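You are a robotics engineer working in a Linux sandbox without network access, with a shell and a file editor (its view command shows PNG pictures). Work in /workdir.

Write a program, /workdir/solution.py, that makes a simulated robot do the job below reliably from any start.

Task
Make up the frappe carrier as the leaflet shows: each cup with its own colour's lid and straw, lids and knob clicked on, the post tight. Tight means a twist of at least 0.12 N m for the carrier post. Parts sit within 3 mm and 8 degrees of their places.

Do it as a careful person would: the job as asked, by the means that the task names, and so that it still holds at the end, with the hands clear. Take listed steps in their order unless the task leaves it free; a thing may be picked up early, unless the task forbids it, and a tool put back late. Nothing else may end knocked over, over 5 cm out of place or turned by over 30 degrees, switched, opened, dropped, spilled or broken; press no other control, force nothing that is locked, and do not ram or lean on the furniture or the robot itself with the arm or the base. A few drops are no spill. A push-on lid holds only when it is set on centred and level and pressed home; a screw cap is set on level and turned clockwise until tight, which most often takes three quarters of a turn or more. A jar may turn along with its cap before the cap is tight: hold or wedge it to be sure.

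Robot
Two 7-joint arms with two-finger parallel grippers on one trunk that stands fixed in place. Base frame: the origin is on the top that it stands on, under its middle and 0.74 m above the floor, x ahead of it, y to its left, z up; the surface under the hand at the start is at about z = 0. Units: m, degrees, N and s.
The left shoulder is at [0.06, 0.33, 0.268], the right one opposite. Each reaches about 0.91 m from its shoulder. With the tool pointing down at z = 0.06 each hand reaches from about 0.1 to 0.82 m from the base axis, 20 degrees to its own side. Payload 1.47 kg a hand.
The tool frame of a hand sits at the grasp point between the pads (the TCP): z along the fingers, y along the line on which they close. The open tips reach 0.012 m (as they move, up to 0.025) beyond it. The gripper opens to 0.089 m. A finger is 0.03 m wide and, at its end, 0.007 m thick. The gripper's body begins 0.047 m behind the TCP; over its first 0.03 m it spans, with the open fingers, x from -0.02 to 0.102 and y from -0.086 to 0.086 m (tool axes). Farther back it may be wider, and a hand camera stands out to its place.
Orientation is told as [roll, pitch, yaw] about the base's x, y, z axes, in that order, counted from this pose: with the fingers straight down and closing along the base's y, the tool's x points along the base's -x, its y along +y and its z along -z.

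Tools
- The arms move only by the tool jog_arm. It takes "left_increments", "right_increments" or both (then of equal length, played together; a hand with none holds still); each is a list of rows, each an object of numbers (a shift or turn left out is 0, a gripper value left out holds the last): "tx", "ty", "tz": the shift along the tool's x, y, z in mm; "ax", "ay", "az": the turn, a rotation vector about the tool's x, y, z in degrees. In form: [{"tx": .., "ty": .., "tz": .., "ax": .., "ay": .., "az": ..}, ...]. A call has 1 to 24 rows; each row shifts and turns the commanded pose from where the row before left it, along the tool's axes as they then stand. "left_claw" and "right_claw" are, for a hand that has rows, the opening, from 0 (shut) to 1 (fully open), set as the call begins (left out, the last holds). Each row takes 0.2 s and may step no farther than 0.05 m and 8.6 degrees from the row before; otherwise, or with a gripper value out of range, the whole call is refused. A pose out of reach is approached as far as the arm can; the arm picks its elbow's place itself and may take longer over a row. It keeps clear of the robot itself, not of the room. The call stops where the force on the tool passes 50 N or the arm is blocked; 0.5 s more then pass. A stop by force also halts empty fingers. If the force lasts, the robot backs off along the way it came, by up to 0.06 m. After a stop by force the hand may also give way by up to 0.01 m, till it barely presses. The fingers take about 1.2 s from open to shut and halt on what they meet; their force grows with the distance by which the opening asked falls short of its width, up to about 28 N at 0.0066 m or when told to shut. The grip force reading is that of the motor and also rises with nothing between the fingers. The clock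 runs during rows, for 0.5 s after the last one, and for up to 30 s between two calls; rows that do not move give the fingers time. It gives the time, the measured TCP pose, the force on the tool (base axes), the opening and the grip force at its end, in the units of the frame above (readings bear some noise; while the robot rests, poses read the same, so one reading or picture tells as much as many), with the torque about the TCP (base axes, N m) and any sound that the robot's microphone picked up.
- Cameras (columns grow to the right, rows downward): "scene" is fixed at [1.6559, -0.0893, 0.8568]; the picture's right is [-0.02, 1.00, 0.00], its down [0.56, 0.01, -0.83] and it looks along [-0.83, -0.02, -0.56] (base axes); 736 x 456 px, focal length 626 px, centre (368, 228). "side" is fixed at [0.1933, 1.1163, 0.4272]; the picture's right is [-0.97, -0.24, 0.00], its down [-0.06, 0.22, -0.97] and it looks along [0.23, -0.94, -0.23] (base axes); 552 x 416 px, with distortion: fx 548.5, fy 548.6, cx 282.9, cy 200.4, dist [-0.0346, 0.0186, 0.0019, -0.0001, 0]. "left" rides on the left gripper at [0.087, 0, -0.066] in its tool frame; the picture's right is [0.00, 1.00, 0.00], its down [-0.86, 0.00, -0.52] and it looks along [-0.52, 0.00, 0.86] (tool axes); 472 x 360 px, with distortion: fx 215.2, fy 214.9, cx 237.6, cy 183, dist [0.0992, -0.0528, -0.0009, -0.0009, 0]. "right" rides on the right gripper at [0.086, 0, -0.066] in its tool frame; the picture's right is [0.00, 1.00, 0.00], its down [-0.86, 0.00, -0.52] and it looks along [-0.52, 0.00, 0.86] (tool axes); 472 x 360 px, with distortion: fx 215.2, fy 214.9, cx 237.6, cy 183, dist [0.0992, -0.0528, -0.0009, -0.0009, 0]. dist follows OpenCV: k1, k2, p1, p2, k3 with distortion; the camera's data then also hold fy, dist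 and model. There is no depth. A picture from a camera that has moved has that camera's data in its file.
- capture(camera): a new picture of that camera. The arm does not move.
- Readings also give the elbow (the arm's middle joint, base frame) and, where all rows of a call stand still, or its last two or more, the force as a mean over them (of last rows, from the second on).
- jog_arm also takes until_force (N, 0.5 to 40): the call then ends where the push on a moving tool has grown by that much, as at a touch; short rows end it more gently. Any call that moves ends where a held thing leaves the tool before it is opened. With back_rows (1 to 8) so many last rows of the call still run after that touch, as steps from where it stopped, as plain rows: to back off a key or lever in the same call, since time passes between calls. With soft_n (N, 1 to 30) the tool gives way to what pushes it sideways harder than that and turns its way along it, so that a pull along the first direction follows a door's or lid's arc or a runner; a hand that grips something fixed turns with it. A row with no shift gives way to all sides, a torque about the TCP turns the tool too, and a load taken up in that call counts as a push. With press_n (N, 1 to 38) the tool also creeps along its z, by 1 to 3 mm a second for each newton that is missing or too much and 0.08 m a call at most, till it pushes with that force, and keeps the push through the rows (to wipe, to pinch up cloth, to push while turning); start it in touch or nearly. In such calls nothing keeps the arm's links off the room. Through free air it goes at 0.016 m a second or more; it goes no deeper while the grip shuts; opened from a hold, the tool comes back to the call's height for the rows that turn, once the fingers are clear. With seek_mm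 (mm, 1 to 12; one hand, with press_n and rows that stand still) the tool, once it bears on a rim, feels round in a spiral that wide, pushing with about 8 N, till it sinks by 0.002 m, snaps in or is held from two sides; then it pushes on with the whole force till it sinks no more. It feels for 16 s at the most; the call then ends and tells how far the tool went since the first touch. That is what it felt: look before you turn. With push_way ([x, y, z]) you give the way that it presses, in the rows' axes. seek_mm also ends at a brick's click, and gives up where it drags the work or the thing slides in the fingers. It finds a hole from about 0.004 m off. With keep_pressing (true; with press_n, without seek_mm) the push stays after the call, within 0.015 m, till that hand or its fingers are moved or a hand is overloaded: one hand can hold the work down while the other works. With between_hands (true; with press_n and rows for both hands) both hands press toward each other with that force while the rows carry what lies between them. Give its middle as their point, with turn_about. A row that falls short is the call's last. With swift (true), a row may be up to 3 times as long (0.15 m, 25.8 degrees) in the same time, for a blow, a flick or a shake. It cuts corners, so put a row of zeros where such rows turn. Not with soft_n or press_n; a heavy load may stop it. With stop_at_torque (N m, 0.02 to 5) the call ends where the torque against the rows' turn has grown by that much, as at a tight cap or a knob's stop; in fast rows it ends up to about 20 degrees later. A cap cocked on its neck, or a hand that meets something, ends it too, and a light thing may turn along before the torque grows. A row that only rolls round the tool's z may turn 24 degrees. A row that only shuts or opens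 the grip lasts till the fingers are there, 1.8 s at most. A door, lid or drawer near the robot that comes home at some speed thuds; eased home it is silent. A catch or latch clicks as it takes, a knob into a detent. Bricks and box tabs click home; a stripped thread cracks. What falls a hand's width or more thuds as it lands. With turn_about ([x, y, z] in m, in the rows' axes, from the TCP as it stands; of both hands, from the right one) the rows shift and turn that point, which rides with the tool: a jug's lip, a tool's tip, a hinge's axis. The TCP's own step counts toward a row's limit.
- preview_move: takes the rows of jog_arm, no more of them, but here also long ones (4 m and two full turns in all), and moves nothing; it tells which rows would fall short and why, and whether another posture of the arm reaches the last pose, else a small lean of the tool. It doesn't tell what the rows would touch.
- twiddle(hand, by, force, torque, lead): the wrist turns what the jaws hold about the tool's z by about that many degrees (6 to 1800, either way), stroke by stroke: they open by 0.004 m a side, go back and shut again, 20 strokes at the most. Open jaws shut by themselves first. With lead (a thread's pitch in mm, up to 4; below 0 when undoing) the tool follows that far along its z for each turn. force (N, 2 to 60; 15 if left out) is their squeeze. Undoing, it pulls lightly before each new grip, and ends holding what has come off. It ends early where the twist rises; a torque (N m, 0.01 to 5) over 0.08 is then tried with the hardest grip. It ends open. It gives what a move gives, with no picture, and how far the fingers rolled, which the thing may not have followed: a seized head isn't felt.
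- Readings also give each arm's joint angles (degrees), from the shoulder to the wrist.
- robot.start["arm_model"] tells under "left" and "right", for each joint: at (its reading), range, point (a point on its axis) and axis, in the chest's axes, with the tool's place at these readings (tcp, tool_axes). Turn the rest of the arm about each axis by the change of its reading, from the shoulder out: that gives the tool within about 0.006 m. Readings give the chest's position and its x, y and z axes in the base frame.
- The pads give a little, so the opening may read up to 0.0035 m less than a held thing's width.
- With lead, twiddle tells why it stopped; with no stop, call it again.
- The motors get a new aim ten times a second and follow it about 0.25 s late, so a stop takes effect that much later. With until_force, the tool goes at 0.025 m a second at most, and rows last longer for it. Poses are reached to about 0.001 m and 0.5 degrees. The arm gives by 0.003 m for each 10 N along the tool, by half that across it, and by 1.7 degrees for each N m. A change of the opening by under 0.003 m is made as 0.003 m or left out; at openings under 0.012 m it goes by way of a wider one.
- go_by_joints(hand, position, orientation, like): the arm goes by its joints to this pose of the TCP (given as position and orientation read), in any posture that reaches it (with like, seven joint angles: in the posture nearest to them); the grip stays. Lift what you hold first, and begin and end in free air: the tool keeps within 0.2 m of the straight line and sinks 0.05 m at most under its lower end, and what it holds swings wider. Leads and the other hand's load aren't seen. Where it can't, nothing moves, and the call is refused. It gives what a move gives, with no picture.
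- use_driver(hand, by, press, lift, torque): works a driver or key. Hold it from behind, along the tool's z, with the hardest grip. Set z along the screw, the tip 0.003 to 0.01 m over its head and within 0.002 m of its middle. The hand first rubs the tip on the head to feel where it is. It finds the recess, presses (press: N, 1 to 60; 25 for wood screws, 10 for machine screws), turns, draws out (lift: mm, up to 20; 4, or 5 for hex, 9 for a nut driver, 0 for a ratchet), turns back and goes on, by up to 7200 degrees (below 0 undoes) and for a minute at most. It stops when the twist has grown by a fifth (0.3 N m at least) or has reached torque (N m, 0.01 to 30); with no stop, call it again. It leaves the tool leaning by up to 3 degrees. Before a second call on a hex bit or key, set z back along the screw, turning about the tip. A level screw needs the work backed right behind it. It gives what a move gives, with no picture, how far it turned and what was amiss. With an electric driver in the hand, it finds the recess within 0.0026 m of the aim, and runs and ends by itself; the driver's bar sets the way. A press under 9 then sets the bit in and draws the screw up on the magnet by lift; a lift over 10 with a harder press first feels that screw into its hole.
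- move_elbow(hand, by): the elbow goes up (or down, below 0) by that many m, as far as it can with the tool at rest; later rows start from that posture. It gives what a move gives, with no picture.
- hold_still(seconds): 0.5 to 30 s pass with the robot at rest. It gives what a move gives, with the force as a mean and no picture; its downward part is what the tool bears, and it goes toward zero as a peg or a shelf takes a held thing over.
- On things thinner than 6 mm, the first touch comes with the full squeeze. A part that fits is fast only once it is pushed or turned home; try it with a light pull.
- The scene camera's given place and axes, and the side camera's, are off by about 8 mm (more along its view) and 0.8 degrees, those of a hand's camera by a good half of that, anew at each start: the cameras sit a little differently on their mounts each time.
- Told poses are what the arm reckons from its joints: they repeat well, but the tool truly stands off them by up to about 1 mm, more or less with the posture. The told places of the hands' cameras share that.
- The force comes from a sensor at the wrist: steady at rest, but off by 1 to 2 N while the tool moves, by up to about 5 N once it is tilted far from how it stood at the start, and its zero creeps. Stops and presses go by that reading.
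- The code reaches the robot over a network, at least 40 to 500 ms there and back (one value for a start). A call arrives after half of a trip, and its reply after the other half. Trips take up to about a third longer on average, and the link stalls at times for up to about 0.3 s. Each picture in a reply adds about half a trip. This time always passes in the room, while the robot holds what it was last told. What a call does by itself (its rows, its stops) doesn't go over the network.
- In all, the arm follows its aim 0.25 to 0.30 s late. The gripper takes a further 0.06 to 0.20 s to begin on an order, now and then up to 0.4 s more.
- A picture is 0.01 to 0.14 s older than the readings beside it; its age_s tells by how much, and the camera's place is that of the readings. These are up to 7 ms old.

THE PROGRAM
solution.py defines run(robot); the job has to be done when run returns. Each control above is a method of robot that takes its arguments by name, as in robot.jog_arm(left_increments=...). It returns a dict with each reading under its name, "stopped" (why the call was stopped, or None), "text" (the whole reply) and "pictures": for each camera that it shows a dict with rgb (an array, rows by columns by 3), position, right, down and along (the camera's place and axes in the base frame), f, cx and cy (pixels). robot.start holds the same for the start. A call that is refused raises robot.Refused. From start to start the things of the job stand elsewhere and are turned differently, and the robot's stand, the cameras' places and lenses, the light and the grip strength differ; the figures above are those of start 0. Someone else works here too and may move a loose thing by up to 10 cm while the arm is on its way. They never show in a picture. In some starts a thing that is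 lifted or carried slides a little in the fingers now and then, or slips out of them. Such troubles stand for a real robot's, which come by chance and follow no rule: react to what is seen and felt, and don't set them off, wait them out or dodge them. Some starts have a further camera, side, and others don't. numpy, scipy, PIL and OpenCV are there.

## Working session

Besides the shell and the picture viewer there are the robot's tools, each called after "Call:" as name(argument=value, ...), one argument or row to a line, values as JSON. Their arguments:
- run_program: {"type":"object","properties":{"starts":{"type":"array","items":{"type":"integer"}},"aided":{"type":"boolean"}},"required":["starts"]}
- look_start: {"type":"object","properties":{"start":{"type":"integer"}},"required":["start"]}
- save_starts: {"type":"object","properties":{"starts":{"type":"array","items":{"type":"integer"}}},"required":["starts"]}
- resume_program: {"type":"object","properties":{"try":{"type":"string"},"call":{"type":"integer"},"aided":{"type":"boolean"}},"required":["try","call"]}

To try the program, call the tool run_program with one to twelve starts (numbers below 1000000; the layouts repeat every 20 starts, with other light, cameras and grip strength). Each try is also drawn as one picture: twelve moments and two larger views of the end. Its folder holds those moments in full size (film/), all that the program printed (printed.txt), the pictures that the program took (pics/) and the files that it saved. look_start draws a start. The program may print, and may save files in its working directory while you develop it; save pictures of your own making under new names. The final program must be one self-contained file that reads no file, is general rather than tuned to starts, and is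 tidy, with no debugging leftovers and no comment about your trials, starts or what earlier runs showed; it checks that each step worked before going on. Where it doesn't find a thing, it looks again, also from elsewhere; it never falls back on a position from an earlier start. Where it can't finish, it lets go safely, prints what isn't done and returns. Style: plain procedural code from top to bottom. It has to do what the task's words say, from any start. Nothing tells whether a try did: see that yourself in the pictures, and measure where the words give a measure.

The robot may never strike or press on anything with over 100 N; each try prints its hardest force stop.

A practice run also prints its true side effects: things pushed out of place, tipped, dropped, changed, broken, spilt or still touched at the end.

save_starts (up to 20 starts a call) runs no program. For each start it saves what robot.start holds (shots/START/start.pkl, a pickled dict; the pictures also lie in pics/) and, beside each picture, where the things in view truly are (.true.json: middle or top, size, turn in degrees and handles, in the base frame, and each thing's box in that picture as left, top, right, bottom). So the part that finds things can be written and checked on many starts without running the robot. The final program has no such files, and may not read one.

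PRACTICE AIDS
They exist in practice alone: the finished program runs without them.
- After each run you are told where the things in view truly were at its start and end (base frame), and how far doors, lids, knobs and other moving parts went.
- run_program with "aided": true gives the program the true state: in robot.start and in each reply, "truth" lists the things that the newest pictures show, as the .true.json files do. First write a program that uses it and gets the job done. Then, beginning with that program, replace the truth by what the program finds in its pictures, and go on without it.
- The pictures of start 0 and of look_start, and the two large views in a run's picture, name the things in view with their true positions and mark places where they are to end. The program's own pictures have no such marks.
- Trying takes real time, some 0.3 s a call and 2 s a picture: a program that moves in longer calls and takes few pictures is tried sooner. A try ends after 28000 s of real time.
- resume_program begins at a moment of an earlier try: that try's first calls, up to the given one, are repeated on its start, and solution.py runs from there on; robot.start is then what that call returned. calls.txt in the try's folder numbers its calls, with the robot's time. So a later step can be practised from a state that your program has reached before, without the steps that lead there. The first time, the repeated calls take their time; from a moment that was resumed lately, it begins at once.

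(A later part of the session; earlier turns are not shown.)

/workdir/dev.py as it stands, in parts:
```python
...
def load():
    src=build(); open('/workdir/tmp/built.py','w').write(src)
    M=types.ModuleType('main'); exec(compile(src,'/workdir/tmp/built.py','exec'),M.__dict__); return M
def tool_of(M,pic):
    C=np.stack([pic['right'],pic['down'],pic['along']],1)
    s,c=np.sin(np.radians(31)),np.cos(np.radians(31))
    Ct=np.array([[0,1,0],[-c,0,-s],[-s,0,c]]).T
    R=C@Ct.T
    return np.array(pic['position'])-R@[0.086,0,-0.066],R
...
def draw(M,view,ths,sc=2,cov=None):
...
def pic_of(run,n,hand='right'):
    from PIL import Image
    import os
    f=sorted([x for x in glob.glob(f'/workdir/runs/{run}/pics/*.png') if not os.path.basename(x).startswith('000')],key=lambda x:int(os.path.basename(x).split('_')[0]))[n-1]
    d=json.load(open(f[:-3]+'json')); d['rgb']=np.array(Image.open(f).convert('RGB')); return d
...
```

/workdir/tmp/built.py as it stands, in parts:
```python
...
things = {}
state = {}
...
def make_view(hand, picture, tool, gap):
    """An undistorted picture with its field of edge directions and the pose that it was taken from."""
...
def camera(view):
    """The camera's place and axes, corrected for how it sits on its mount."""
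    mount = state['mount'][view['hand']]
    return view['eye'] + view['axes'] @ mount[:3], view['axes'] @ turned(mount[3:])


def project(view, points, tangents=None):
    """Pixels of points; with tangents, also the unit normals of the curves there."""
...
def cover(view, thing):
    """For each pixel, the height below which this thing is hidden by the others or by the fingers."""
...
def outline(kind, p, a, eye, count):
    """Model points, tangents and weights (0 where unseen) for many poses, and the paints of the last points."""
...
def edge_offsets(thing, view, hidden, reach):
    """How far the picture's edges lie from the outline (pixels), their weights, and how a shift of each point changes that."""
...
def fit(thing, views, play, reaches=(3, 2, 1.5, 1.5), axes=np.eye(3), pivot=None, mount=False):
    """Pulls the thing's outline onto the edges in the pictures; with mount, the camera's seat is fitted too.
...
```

View /workdir/tmp/a.png

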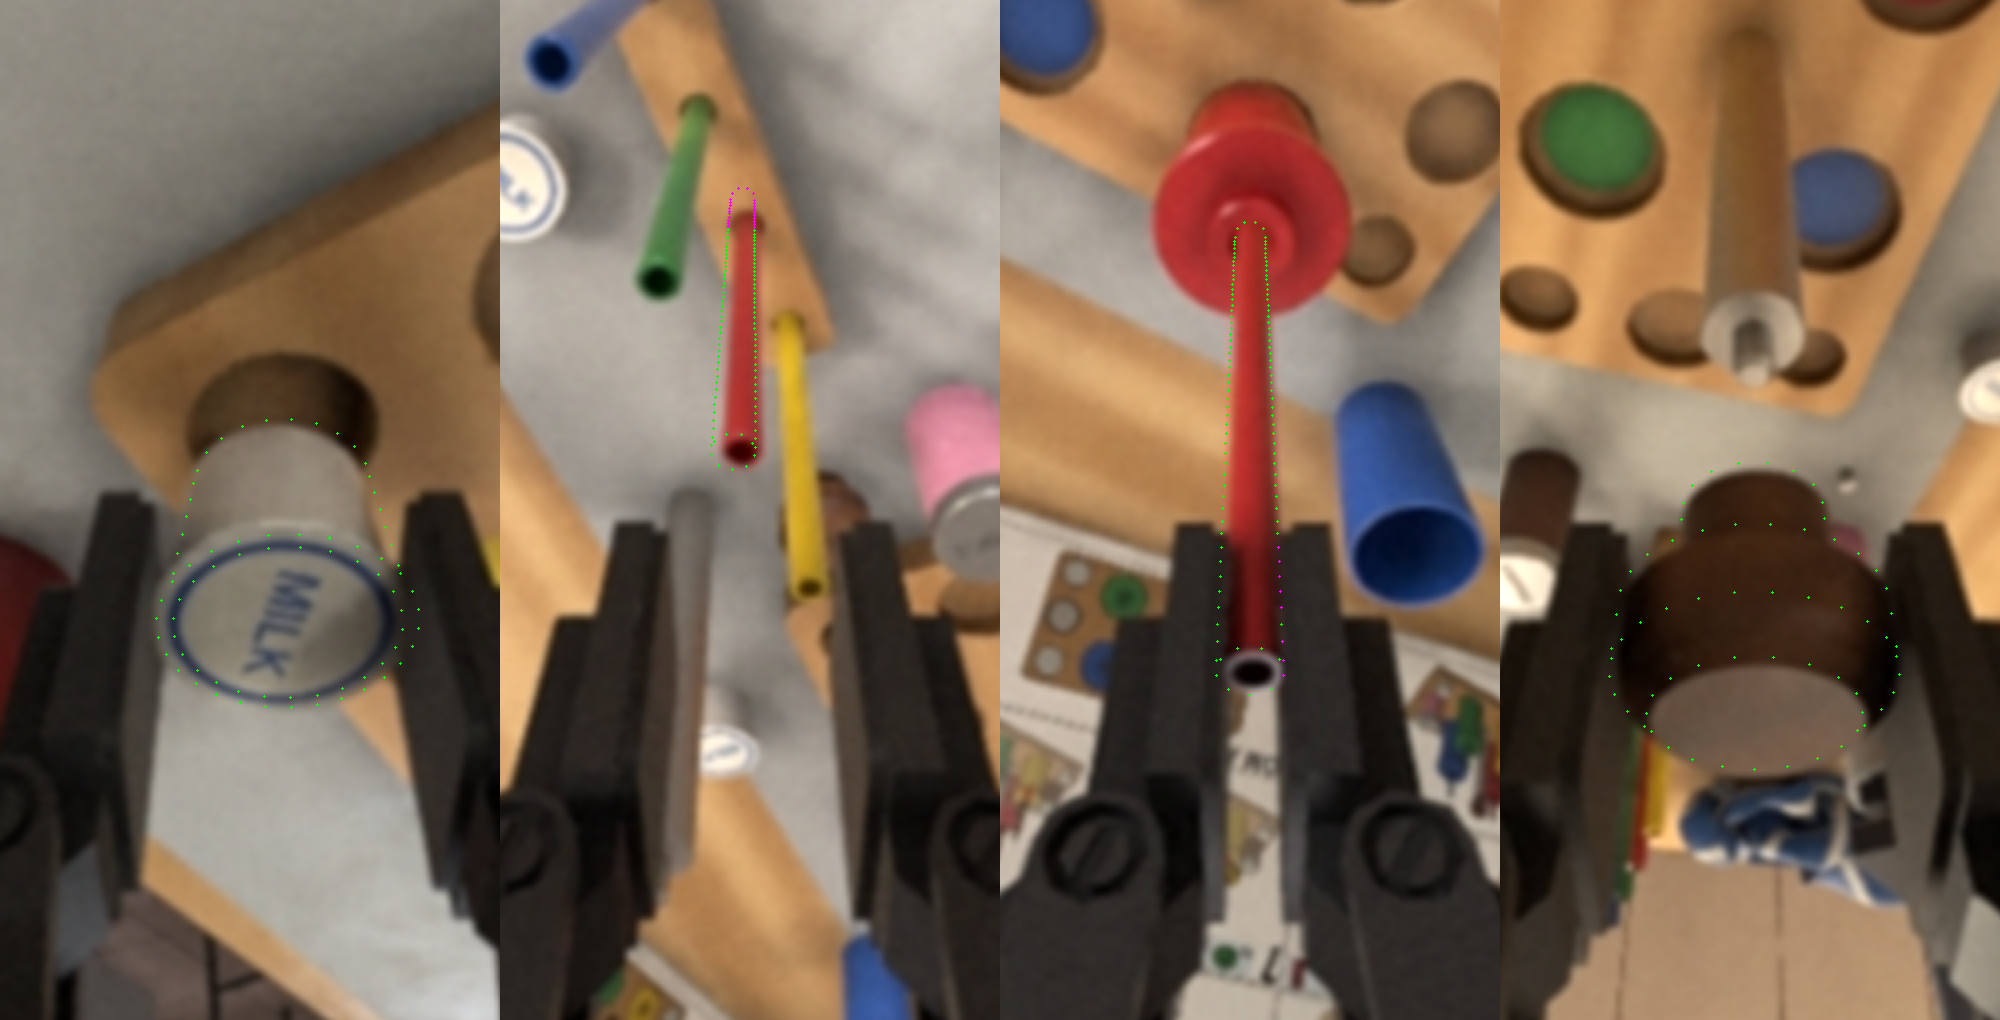

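```bash
cd /workdir && W=170 ./L 010_start3 125 150 | tail -22; echo; W=150 ./L 010_start14 60 160 | grep "= lower\|= measure_grip\|= locate\|sits\|snap" | tail -24 | cut -c1-140 | head -12; echo; W=150 ./L 010_start16 30 160 | grep "= lower\|sits\|= plan\|PRINT\|= locate"; grep "yellow lid 0" runs/010_start16/log.txt
```

```text
 132 304.6 line_up red straw
 133 304.6 > j 5 [0.467,-0.2057,0.3294] [0.1,8.8,-135.0] gap 0.0078 F [-0.2,0.8,0.2] 
 134 306.3 > j 6 {'uf': 5} [0.4679,-0.2037,0.3035] [-0.3,8.4,-134.6] gap 0.0078 F [-0.2,0.6,0.3] 
 135 308.1 = measure_grip 0.7211 red straw p [ 0.4719 -0.1995 0.1463] tilt 0.3 held [-17.3 0.7 156.4] -8.1 ERR [-14.3 -14.8 -6.7] tt 15 m 0.72/1.0 v30 
 135 308.1 = measure_carrier True m 0.89/0.9 v30 c [ 0.4703 -0.1369] 135.14 
 135 308.1 = line_up True red straw p [ 0.4719 -0.1995 0.1463] tilt 0.3 held [-17.3 0.7 156.4] -8.1 ERR [-14.3 -14.8 -6.7] tt 15 cpu 2.0
 135 308.1 lower red straw
 136 308.1 > j 1 [0.4674,-0.2048,0.2983] [-0.3,8.4,-134.6] gap 0.0078 F [-0.1,0.4,0.2] 
 137 310.9 > j 3 {'uf': 4} [0.4679,-0.2036,0.2928] [-0.3,8.4,-134.6] gap 0.0078 F [-0.2,0.5,0.4] 
 138 312.1 > j 8 {'uf': 3} [0.4678,-0.2035,0.2814] [-0.1,8.0,-134.6] gap 0.0078 F [-0.1,0.5,0.1] 
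 139 314.3 > j 20 {'uf': 4} [0.4675,-0.2033,0.1821] [-0.1,8.0,-134.6] gap 0.0078 F [-0.2,0.8,0.6] 
 140 319.0 > j 10 {'uf': 3} [0.4676,-0.204,0.1769] [-0.1,8.1,-134.6] gap 0.0078 F [-0.1,0.9,0.5] STOP row 6 : touch
 140 320.8 = lower 0.0017 red straw p [ 0.4714 -0.2008 0.0197] tilt 0.2 held [-17.3 0.7 156.4] -8.1 ERR [ -14.7 -15.6 -133.3] tt 15 
 141 320.8 > j 1 {'claw': 0.25} [0.4676,-0.204,0.1769] [-0.1,8.1,-134.6] gap 0.0215 F [-0.2,0.6,0.2] 
 142 322.0 > j 6 [0.4677,-0.2048,0.2373] [-0.1,8.1,-134.6] gap 0.0215 F [-0.2,0.5,0.1] 
 143 323.8 = measure_carrier True m 0.87/0.9 v31 c [ 0.4704 -0.1373] 135.16 
 143 323.8 = sits False red straw p [ 0.4714 -0.2016 0.0181] tilt 0.1 ERR [-79.6 -98.7 61.1] tt 90 m 0.33/0.3 v31 
 143 323.8 = put_in True red straw p [ 0.4714 -0.2016 0.0181] tilt 0.1 ERR [-79.6 -98.7 61.1] tt 90 cpu 3.3
 143 323.8 = bring False red straw p [ 0.4714 -0.2016 0.0181] tilt 0.1 ERR [-79.6 -98.7 61.1] tt 90 cpu 24.7
 143 323.8 CHECKPOINT 143 red straw
 143 323.8 PRINT Not done: the post and all after it.
 143 323.8 END cpu 99 real 803

 69 207.1 = lower 0.0009 blue lid p [ 0.4398 -0.1009 0.1104] tilt 0.0 held [-3.4 -1.1 38.4] -10.7 
 71 209.5 > j 15 {'uf': 20} [0.4393,-0.1011,0.1474] [0.2,11.3,-165.0] gap 0.0253 F [-0.3,0.1,0.6] snap STOP row 12 : touch
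 75 216.6 = sits True blue lid p [ 0.4419 -0.0999 0.1089] tilt 0.1 m 0.75/1.0 v22 
 77 224.6 = locate True blue straw p [0.221 0.134 0.0087] tilt 0.0 ERR [ 1. -7. -1.3] tt 0 m 0.81/0.8 v23 
 82 232.2 = measure_grip 0.7365 blue straw p [0.22 0.1332 0.009 ] tilt 0.2 held [ -0.4 -1.6 154. ] -0.0 ERR [ 1.2 -6.6 -1. ] tt 0 m 0.74/0.7
 87 242.1 = measure_grip 0.6643 blue straw p [ 0.4407 -0.0997 0.1464] tilt 0.3 held [ -0.6 -2.1 153.5] -0.0 ERR [-1.9 -7.6 -0.6] tt 0 m 0.66
 90 247.8 = lower 0.1136 blue straw p [ 0.4419 -0.0987 0.1316] tilt 0.5 held [ -0.6 -2.1 153.5] -0.0 ERR [ -1. -7.3 -15.4] tt 0 
 94 255.7 = measure_grip 0.7807 blue straw p [ 0.4395 -0.108 0.1437] tilt 4.1 held [ -9.2 -2.2 155.9] -4.3 ERR [-4.3 -8.7 -3.5] tt 0 m 0.78/
 97 260.8 = measure_grip 0.7482 blue straw p [ 0.4416 -0.1008 0.1448] tilt 0.5 held [ -9.2 -1.7 156.2] -4.4 ERR [-6.7 -7.2 -4.2] tt 4 m 0.75
 100 266.9 = lower 0.1081 blue straw p [ 0.4423 -0.1001 0.1261] tilt 0.5 held [ -9.2 -1.7 156.2] -4.4 ERR [ -5.9 -6.5 -22.9] tt 4 
 104 274.4 = measure_grip 0.7513 blue straw p [ 0.4428 -0.0995 0.1456] tilt 0.3 held [ -8.9 -1.5 156.2] -4.3 ERR [-6.5 -7.7 -4.4] tt 5 m 0.7
 108 282.4 = lower 0.0965 blue straw p [ 0.443 -0.0981 0.1145] tilt 0.8 held [ -8.9 -1.5 156.2] -4.3 ERR [ -6.2 -7.1 -35.5] tt 5 

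 32 86.4 = plan ([0.3969,0.0628,0.0788],..,0.0390,None) sugar tin p [0.3969 0.0628 0.0078] tilt 0.0 ERR [ 0.9 -1.2 -0.2] tt 0 
 40 140.1 = locate False sugar tin p [0.3967 0.0631 0.0076] tilt 0.0 ERR [ 0.7 -0.9 -0.4] tt 0 m 0.65/1.0 v14 cpu 3.2
 40 140.1 = plan ([0.3967,0.0631,0.0786],..,0.0390,None) sugar tin p [0.3967 0.0631 0.0076] tilt 0.0 ERR [ 0.7 -0.9 -0.4] tt 0 
 42 148.7 = locate True sugar tin p [0.3965 0.0628 0.0076] tilt 0.0 ERR [ 0.5 -1.2 -0.4] tt 0 m 0.55/1.0 v15 
 54 169.9 = lower 0.0002 sugar tin p [ 0.4274 -0.0243 0.0162] tilt 0.4 held [ 0.5 0.5 70.8] 1.3 ERR [ 0.2 -0.1 -23.8] tt 1 
 57 173.3 = sits True sugar tin p [ 0.4269 -0.0245 0.0161] tilt 0.1 ERR [ 0.9 -0.6 0.1] tt 0 m 0.61/0.8 v18 
 57 173.3 = plan ([0.2889,0.1657,0.048],..,0.0350,None) milk pot 2 p [0.2885 0.1604 0.0071] tilt 0.0 ERR [ 1.5 -0.6 -0.9] tt 0 
 59 178.3 = locate True milk pot 2 p [0.2885 0.1589 0.0072] tilt 0.0 ERR [ 1.5 -2.1 -0.8] tt 0 m 0.82/1.0 v19 
 71 203.5 = lower 0.0005 milk pot 2 p [ 0.5465 -0.2229 0.0165] tilt 0.1 held [ 9.7 1.4 39.9] 19.1 ERR [ -0.5 -3.9 -25.5] tt 2 
 74 206.4 = sits True milk pot 2 p [ 0.5469 -0.2226 0.0165] tilt 0.3 ERR [ 0.9 -1.6 0.5] tt 0 m 0.76/0.8 v22 
 74 206.4 = plan ([0.4865,-0.2754,0.1109],..,0.0550,None) yellow cup p [ 0.4865 -0.2754 0.0092] tilt 0.0 ERR [ 0.5 -1.4 1.2] tt 0 
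 81 228.5 = locate False yellow cup p [ 0.4874 -0.2744 0.0085] tilt 0.0 ERR [ 1.4 -0.4 0.5] tt 0 m 0.84/1.0 v25 cpu 2.8
 81 228.5 = plan ([0.4874,-0.2744,0.1103],..,0.0550,None) yellow cup p [ 0.4874 -0.2744 0.0085] tilt 0.0 ERR [ 1.4 -0.4 0.5] tt 0 
 83 236.4 = locate True yellow cup p [ 0.4886 -0.275 0.0085] tilt 0.0 ERR [ 2.6 -1. 0.5] tt 0 m 0.72/1.0 v26 
 95 258.8 = lower 0.0011 yellow cup p [ 0.5706 -0.1048 0.0171] tilt 0.1 held [ 0.9 0. 101.5] 1.8 ERR [ 2.6 -0.8 -23.9] tt 1 
 98 262.0 = sits True yellow cup p [ 0.571 -0.1047 0.0163] tilt 0.2 ERR [ 3. -0.8 0.3] tt 0 m 0.68/0.9 v29 
 98 262.0 PRINT yellow lid: there is no way to take the yellow lid
 100 267.5 PRINT yellow lid: there is no way to take the yellow lid
 102 271.6 PRINT yellow lid: there is no way to take the yellow lid
 102 271.6 PRINT Not done: the post and all after it.
  32   86.4    yellow lid 0.64 p [ 0.803  -0.2035  0.0079] tilt 0.0
```

```bash
cd /workdir && cat >> dev.py <<'E'
def all_views(M,run,upto=99):
    import os
    n=len([x for x in glob.glob(f'/workdir/runs/{run}/pics/*.png') if not os.path.basename(x).startswith('000')]); out=[]
    for k in range(2,min(n,upto)+1):
        p=pic_of(run,k)
        if p['rgb'].shape[1]!=472: continue
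        v=M.make_view('right',p,tool_of(M,p),0.0887); v['number']=k; out.append(v)
    return out
def load_state(M,run,which=0):
    f=sorted(glob.glob(f'/workdir/runs/{run}/state_*.pkl'),key=lambda x:int(x.split('_')[-1][:-4]))[which]
    th,st=pickle.load(open(f,'rb')); M.things.clear(); M.things.update(th); M.state.update(st)
E
cat > tmp/c1.py <<'E'
from dev import *
M=load()
for run in sys.argv[1:]:
    load_state(M,run); V=all_views(M,run,11); c=M.things['carrier']
    print(run,'run  ',(M.state['mount']['right']*1000).round(1),c['p'])
    for name,vs in (('4',V[:4]),('10',V)):
        for k in range(2): M.fit(c,vs,M.FLAT_PLAY,(2,2,1.5,1.5),mount=True)
        print('   ',name,(M.state['mount']['right']*1000).round(1),c['p'],[round(float(np.sqrt(np.average(o**2,weights=w+1e-9))),2) for _,o,w,_ in [M.edge_offsets(c,v,M.cover(v,c),1.5) for v in vs]])
E
export OMP_NUM_THREADS=1 OPENBLAS_NUM_THREADS=1; python3 tmp/c1.py 010_start16 010_start14 008_start14 010_start3 008_start3 007_start3 010_start11 008_start11
```

```text
010_start16 run   [-0.8 -3.2 -6.2 -4.4 12.6  3.3] [ 0.5069 -0.1036  0.    ]
    4 [-0.7 -3.2 -6.2 -4.3 12.5  3.1] [ 0.507  -0.1036  0.    ] [0.43, 0.46, 0.48, 0.46]
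    10 [-1.1 -3.4 -6.7 -5.3 13.4  6.2] [ 0.5068 -0.1037  0.    ] [0.42, 0.49, 0.47, 0.5, 0.45, 0.36, 0.49, 0.37, 0.52, 0.6]
010_start14 run   [ 4.9 -1.5  8.4 -2.2 11.7 -2.5] [ 0.5049 -0.102   0.    ]
    4 [ 4.9 -1.5  8.4 -2.3 11.7 -2.5] [ 0.5049 -0.102   0.    ] [0.29, 0.28, 0.32, 0.25]
    10 [ 5.8 -1.5  8.4 -2.2  8.6 -3.3] [ 0.5049 -0.1021  0.    ] [0.34, 0.27, 0.35, 0.26, 0.36, 0.35, 0.23, 0.28, 0.33, 0.38]
008_start14 run   [ 5.8 -1.1  8.3 -1.5  9.1 -2.3] [ 0.5048 -0.102   0.    ]
    4 [ 5.8 -1.1  8.3 -1.4  9.1 -2.1] [ 0.5048 -0.102   0.    ] [0.28, 0.26, 0.25, 0.26]
    10 [ 6.3 -1.2  8.3 -1.7  7.7 -3.4] [ 0.5048 -0.102   0.    ] [0.28, 0.27, 0.26, 0.27, 0.41, 0.25, 0.19, 0.34, 0.3, 0.51]
010_start3 run   [ 0.  -0.  -1.1  4.  -0.1  0.3] [ 0.4706 -0.137   0.    ]
    4 [ 0.1  0.  -1.1  4.  -0.2  0.1] [ 0.4706 -0.137   0.    ] [0.26, 0.32, 0.35, 0.29]
    10 [ 1.1 -0.6 -1.2  2.  -3.4  1. ] [ 0.4705 -0.1371 -0.    ] [0.3, 0.36, 0.33, 0.32, 0.38, 0.37, 0.32, 0.29, 0.34, 0.39]
008_start3 run   [ 0.3 -0.5 -1.1  2.5 -0.9  1.2] [ 0.4705 -0.1371  0.    ]
    4 [ 0.3 -0.5 -1.1  2.6 -0.8  1.3] [ 0.4705 -0.1371  0.    ] [0.26, 0.34, 0.35, 0.35]
    10 [ 1.3 -0.6 -1.3  1.9 -3.9  0.1] [ 0.4704 -0.1371  0.    ] [0.29, 0.36, 0.33, 0.38, 0.41, 0.42, 0.35, 0.32, 0.37, 0.37]
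007_start3 run   [-0.5  0.1 -1.6  3.9  1.3 -2.5] [ 0.4707 -0.137  -0.    ]
    4 [-0.5  0.1 -1.6  3.9  1.3 -2.5] [ 0.4707 -0.137  -0.    ] [0.25, 0.31, 0.28, 0.28]
    10 [ 0.8 -0.6 -1.2  2.  -2.9  0.4] [ 0.4706 -0.137  -0.    ] [0.3, 0.29, 0.3, 0.3, 0.41, 0.47, 0.35, 0.27, 0.33, 0.4]
010_start11 run   [-0.7  0.4  1.1  2.   5.1  0. ] [ 0.4692 -0.1372 -0.    ]
    4 [-0.8  0.4  1.1  2.   5.2  0.1] [ 0.4692 -0.1372 -0.    ] [0.24, 0.32, 0.34, 0.31]
    10 [-0.8  0.2  1.4  1.2  5.  -0.3] [ 0.4691 -0.1373 -0.    ] [0.25, 0.33, 0.34, 0.31, 0.29, 0.35, 0.33, 0.23, 0.28, 0.38]
008_start11 run   [-0.7  0.2  1.1  1.2  4.8  0.1] [ 0.4691 -0.1372 -0.    ]
    4 [-0.7  0.2  1.1  1.1  4.9 -0. ] [ 0.4691 -0.1372 -0.    ] [0.24, 0.29, 0.33, 0.3]
    10 [-0.6  0.2  1.3  1.   4.8 -0.2] [ 0.4691 -0.1373 -0.    ] [0.24, 0.3, 0.32, 0.3, 0.33, 0.33, 0.29, 0.31, 0.32, 0.41]
```

```bash
cd /workdir && cat > tmp/c2.py <<'E'
from dev import *
M=load(); o=[]
for run in sys.argv[1:]:
    load_state(M,run); V=all_views(M,run,5); c=M.things['carrier']; v=V[2]
    im=draw(M,v,[],4); X,off,w,sl=M.edge_offsets(c,v,M.cover(v,c),2)
    P,T,ww,paints=M.outline('carrier',c['p'][None],c['a'][None],M.camera(v)[0],400); uv,n=M.project(v,P,T)
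    for (x,y),(nx,ny),d,k in zip(uv[0],n[0],off,w):
        if k>0.3: cv2.line(im,(int(x*4+1.5),int(y*4+1.5)),(int(x*4+1.5+nx*d*20),int(y*4+1.5+ny*d*20)),(0,255,0),1); cv2.circle(im,(int(x*4+1.5),int(y*4+1.5)),1,(255,0,0),-1)
    m=uv[0].mean(0)*4; x0,y0=int(max(0,m[0]-450)),int(max(0,m[1]-450)); o.append(im[y0:y0+900,x0:x0+900])
cv2.imwrite('tmp/a.png',np.hstack(o))
E
export OMP_NUM_THREADS=1 OPENBLAS_NUM_THREADS=1; python3 tmp/c2.py 010_start16 010_start14
```

```text
(no output)
```

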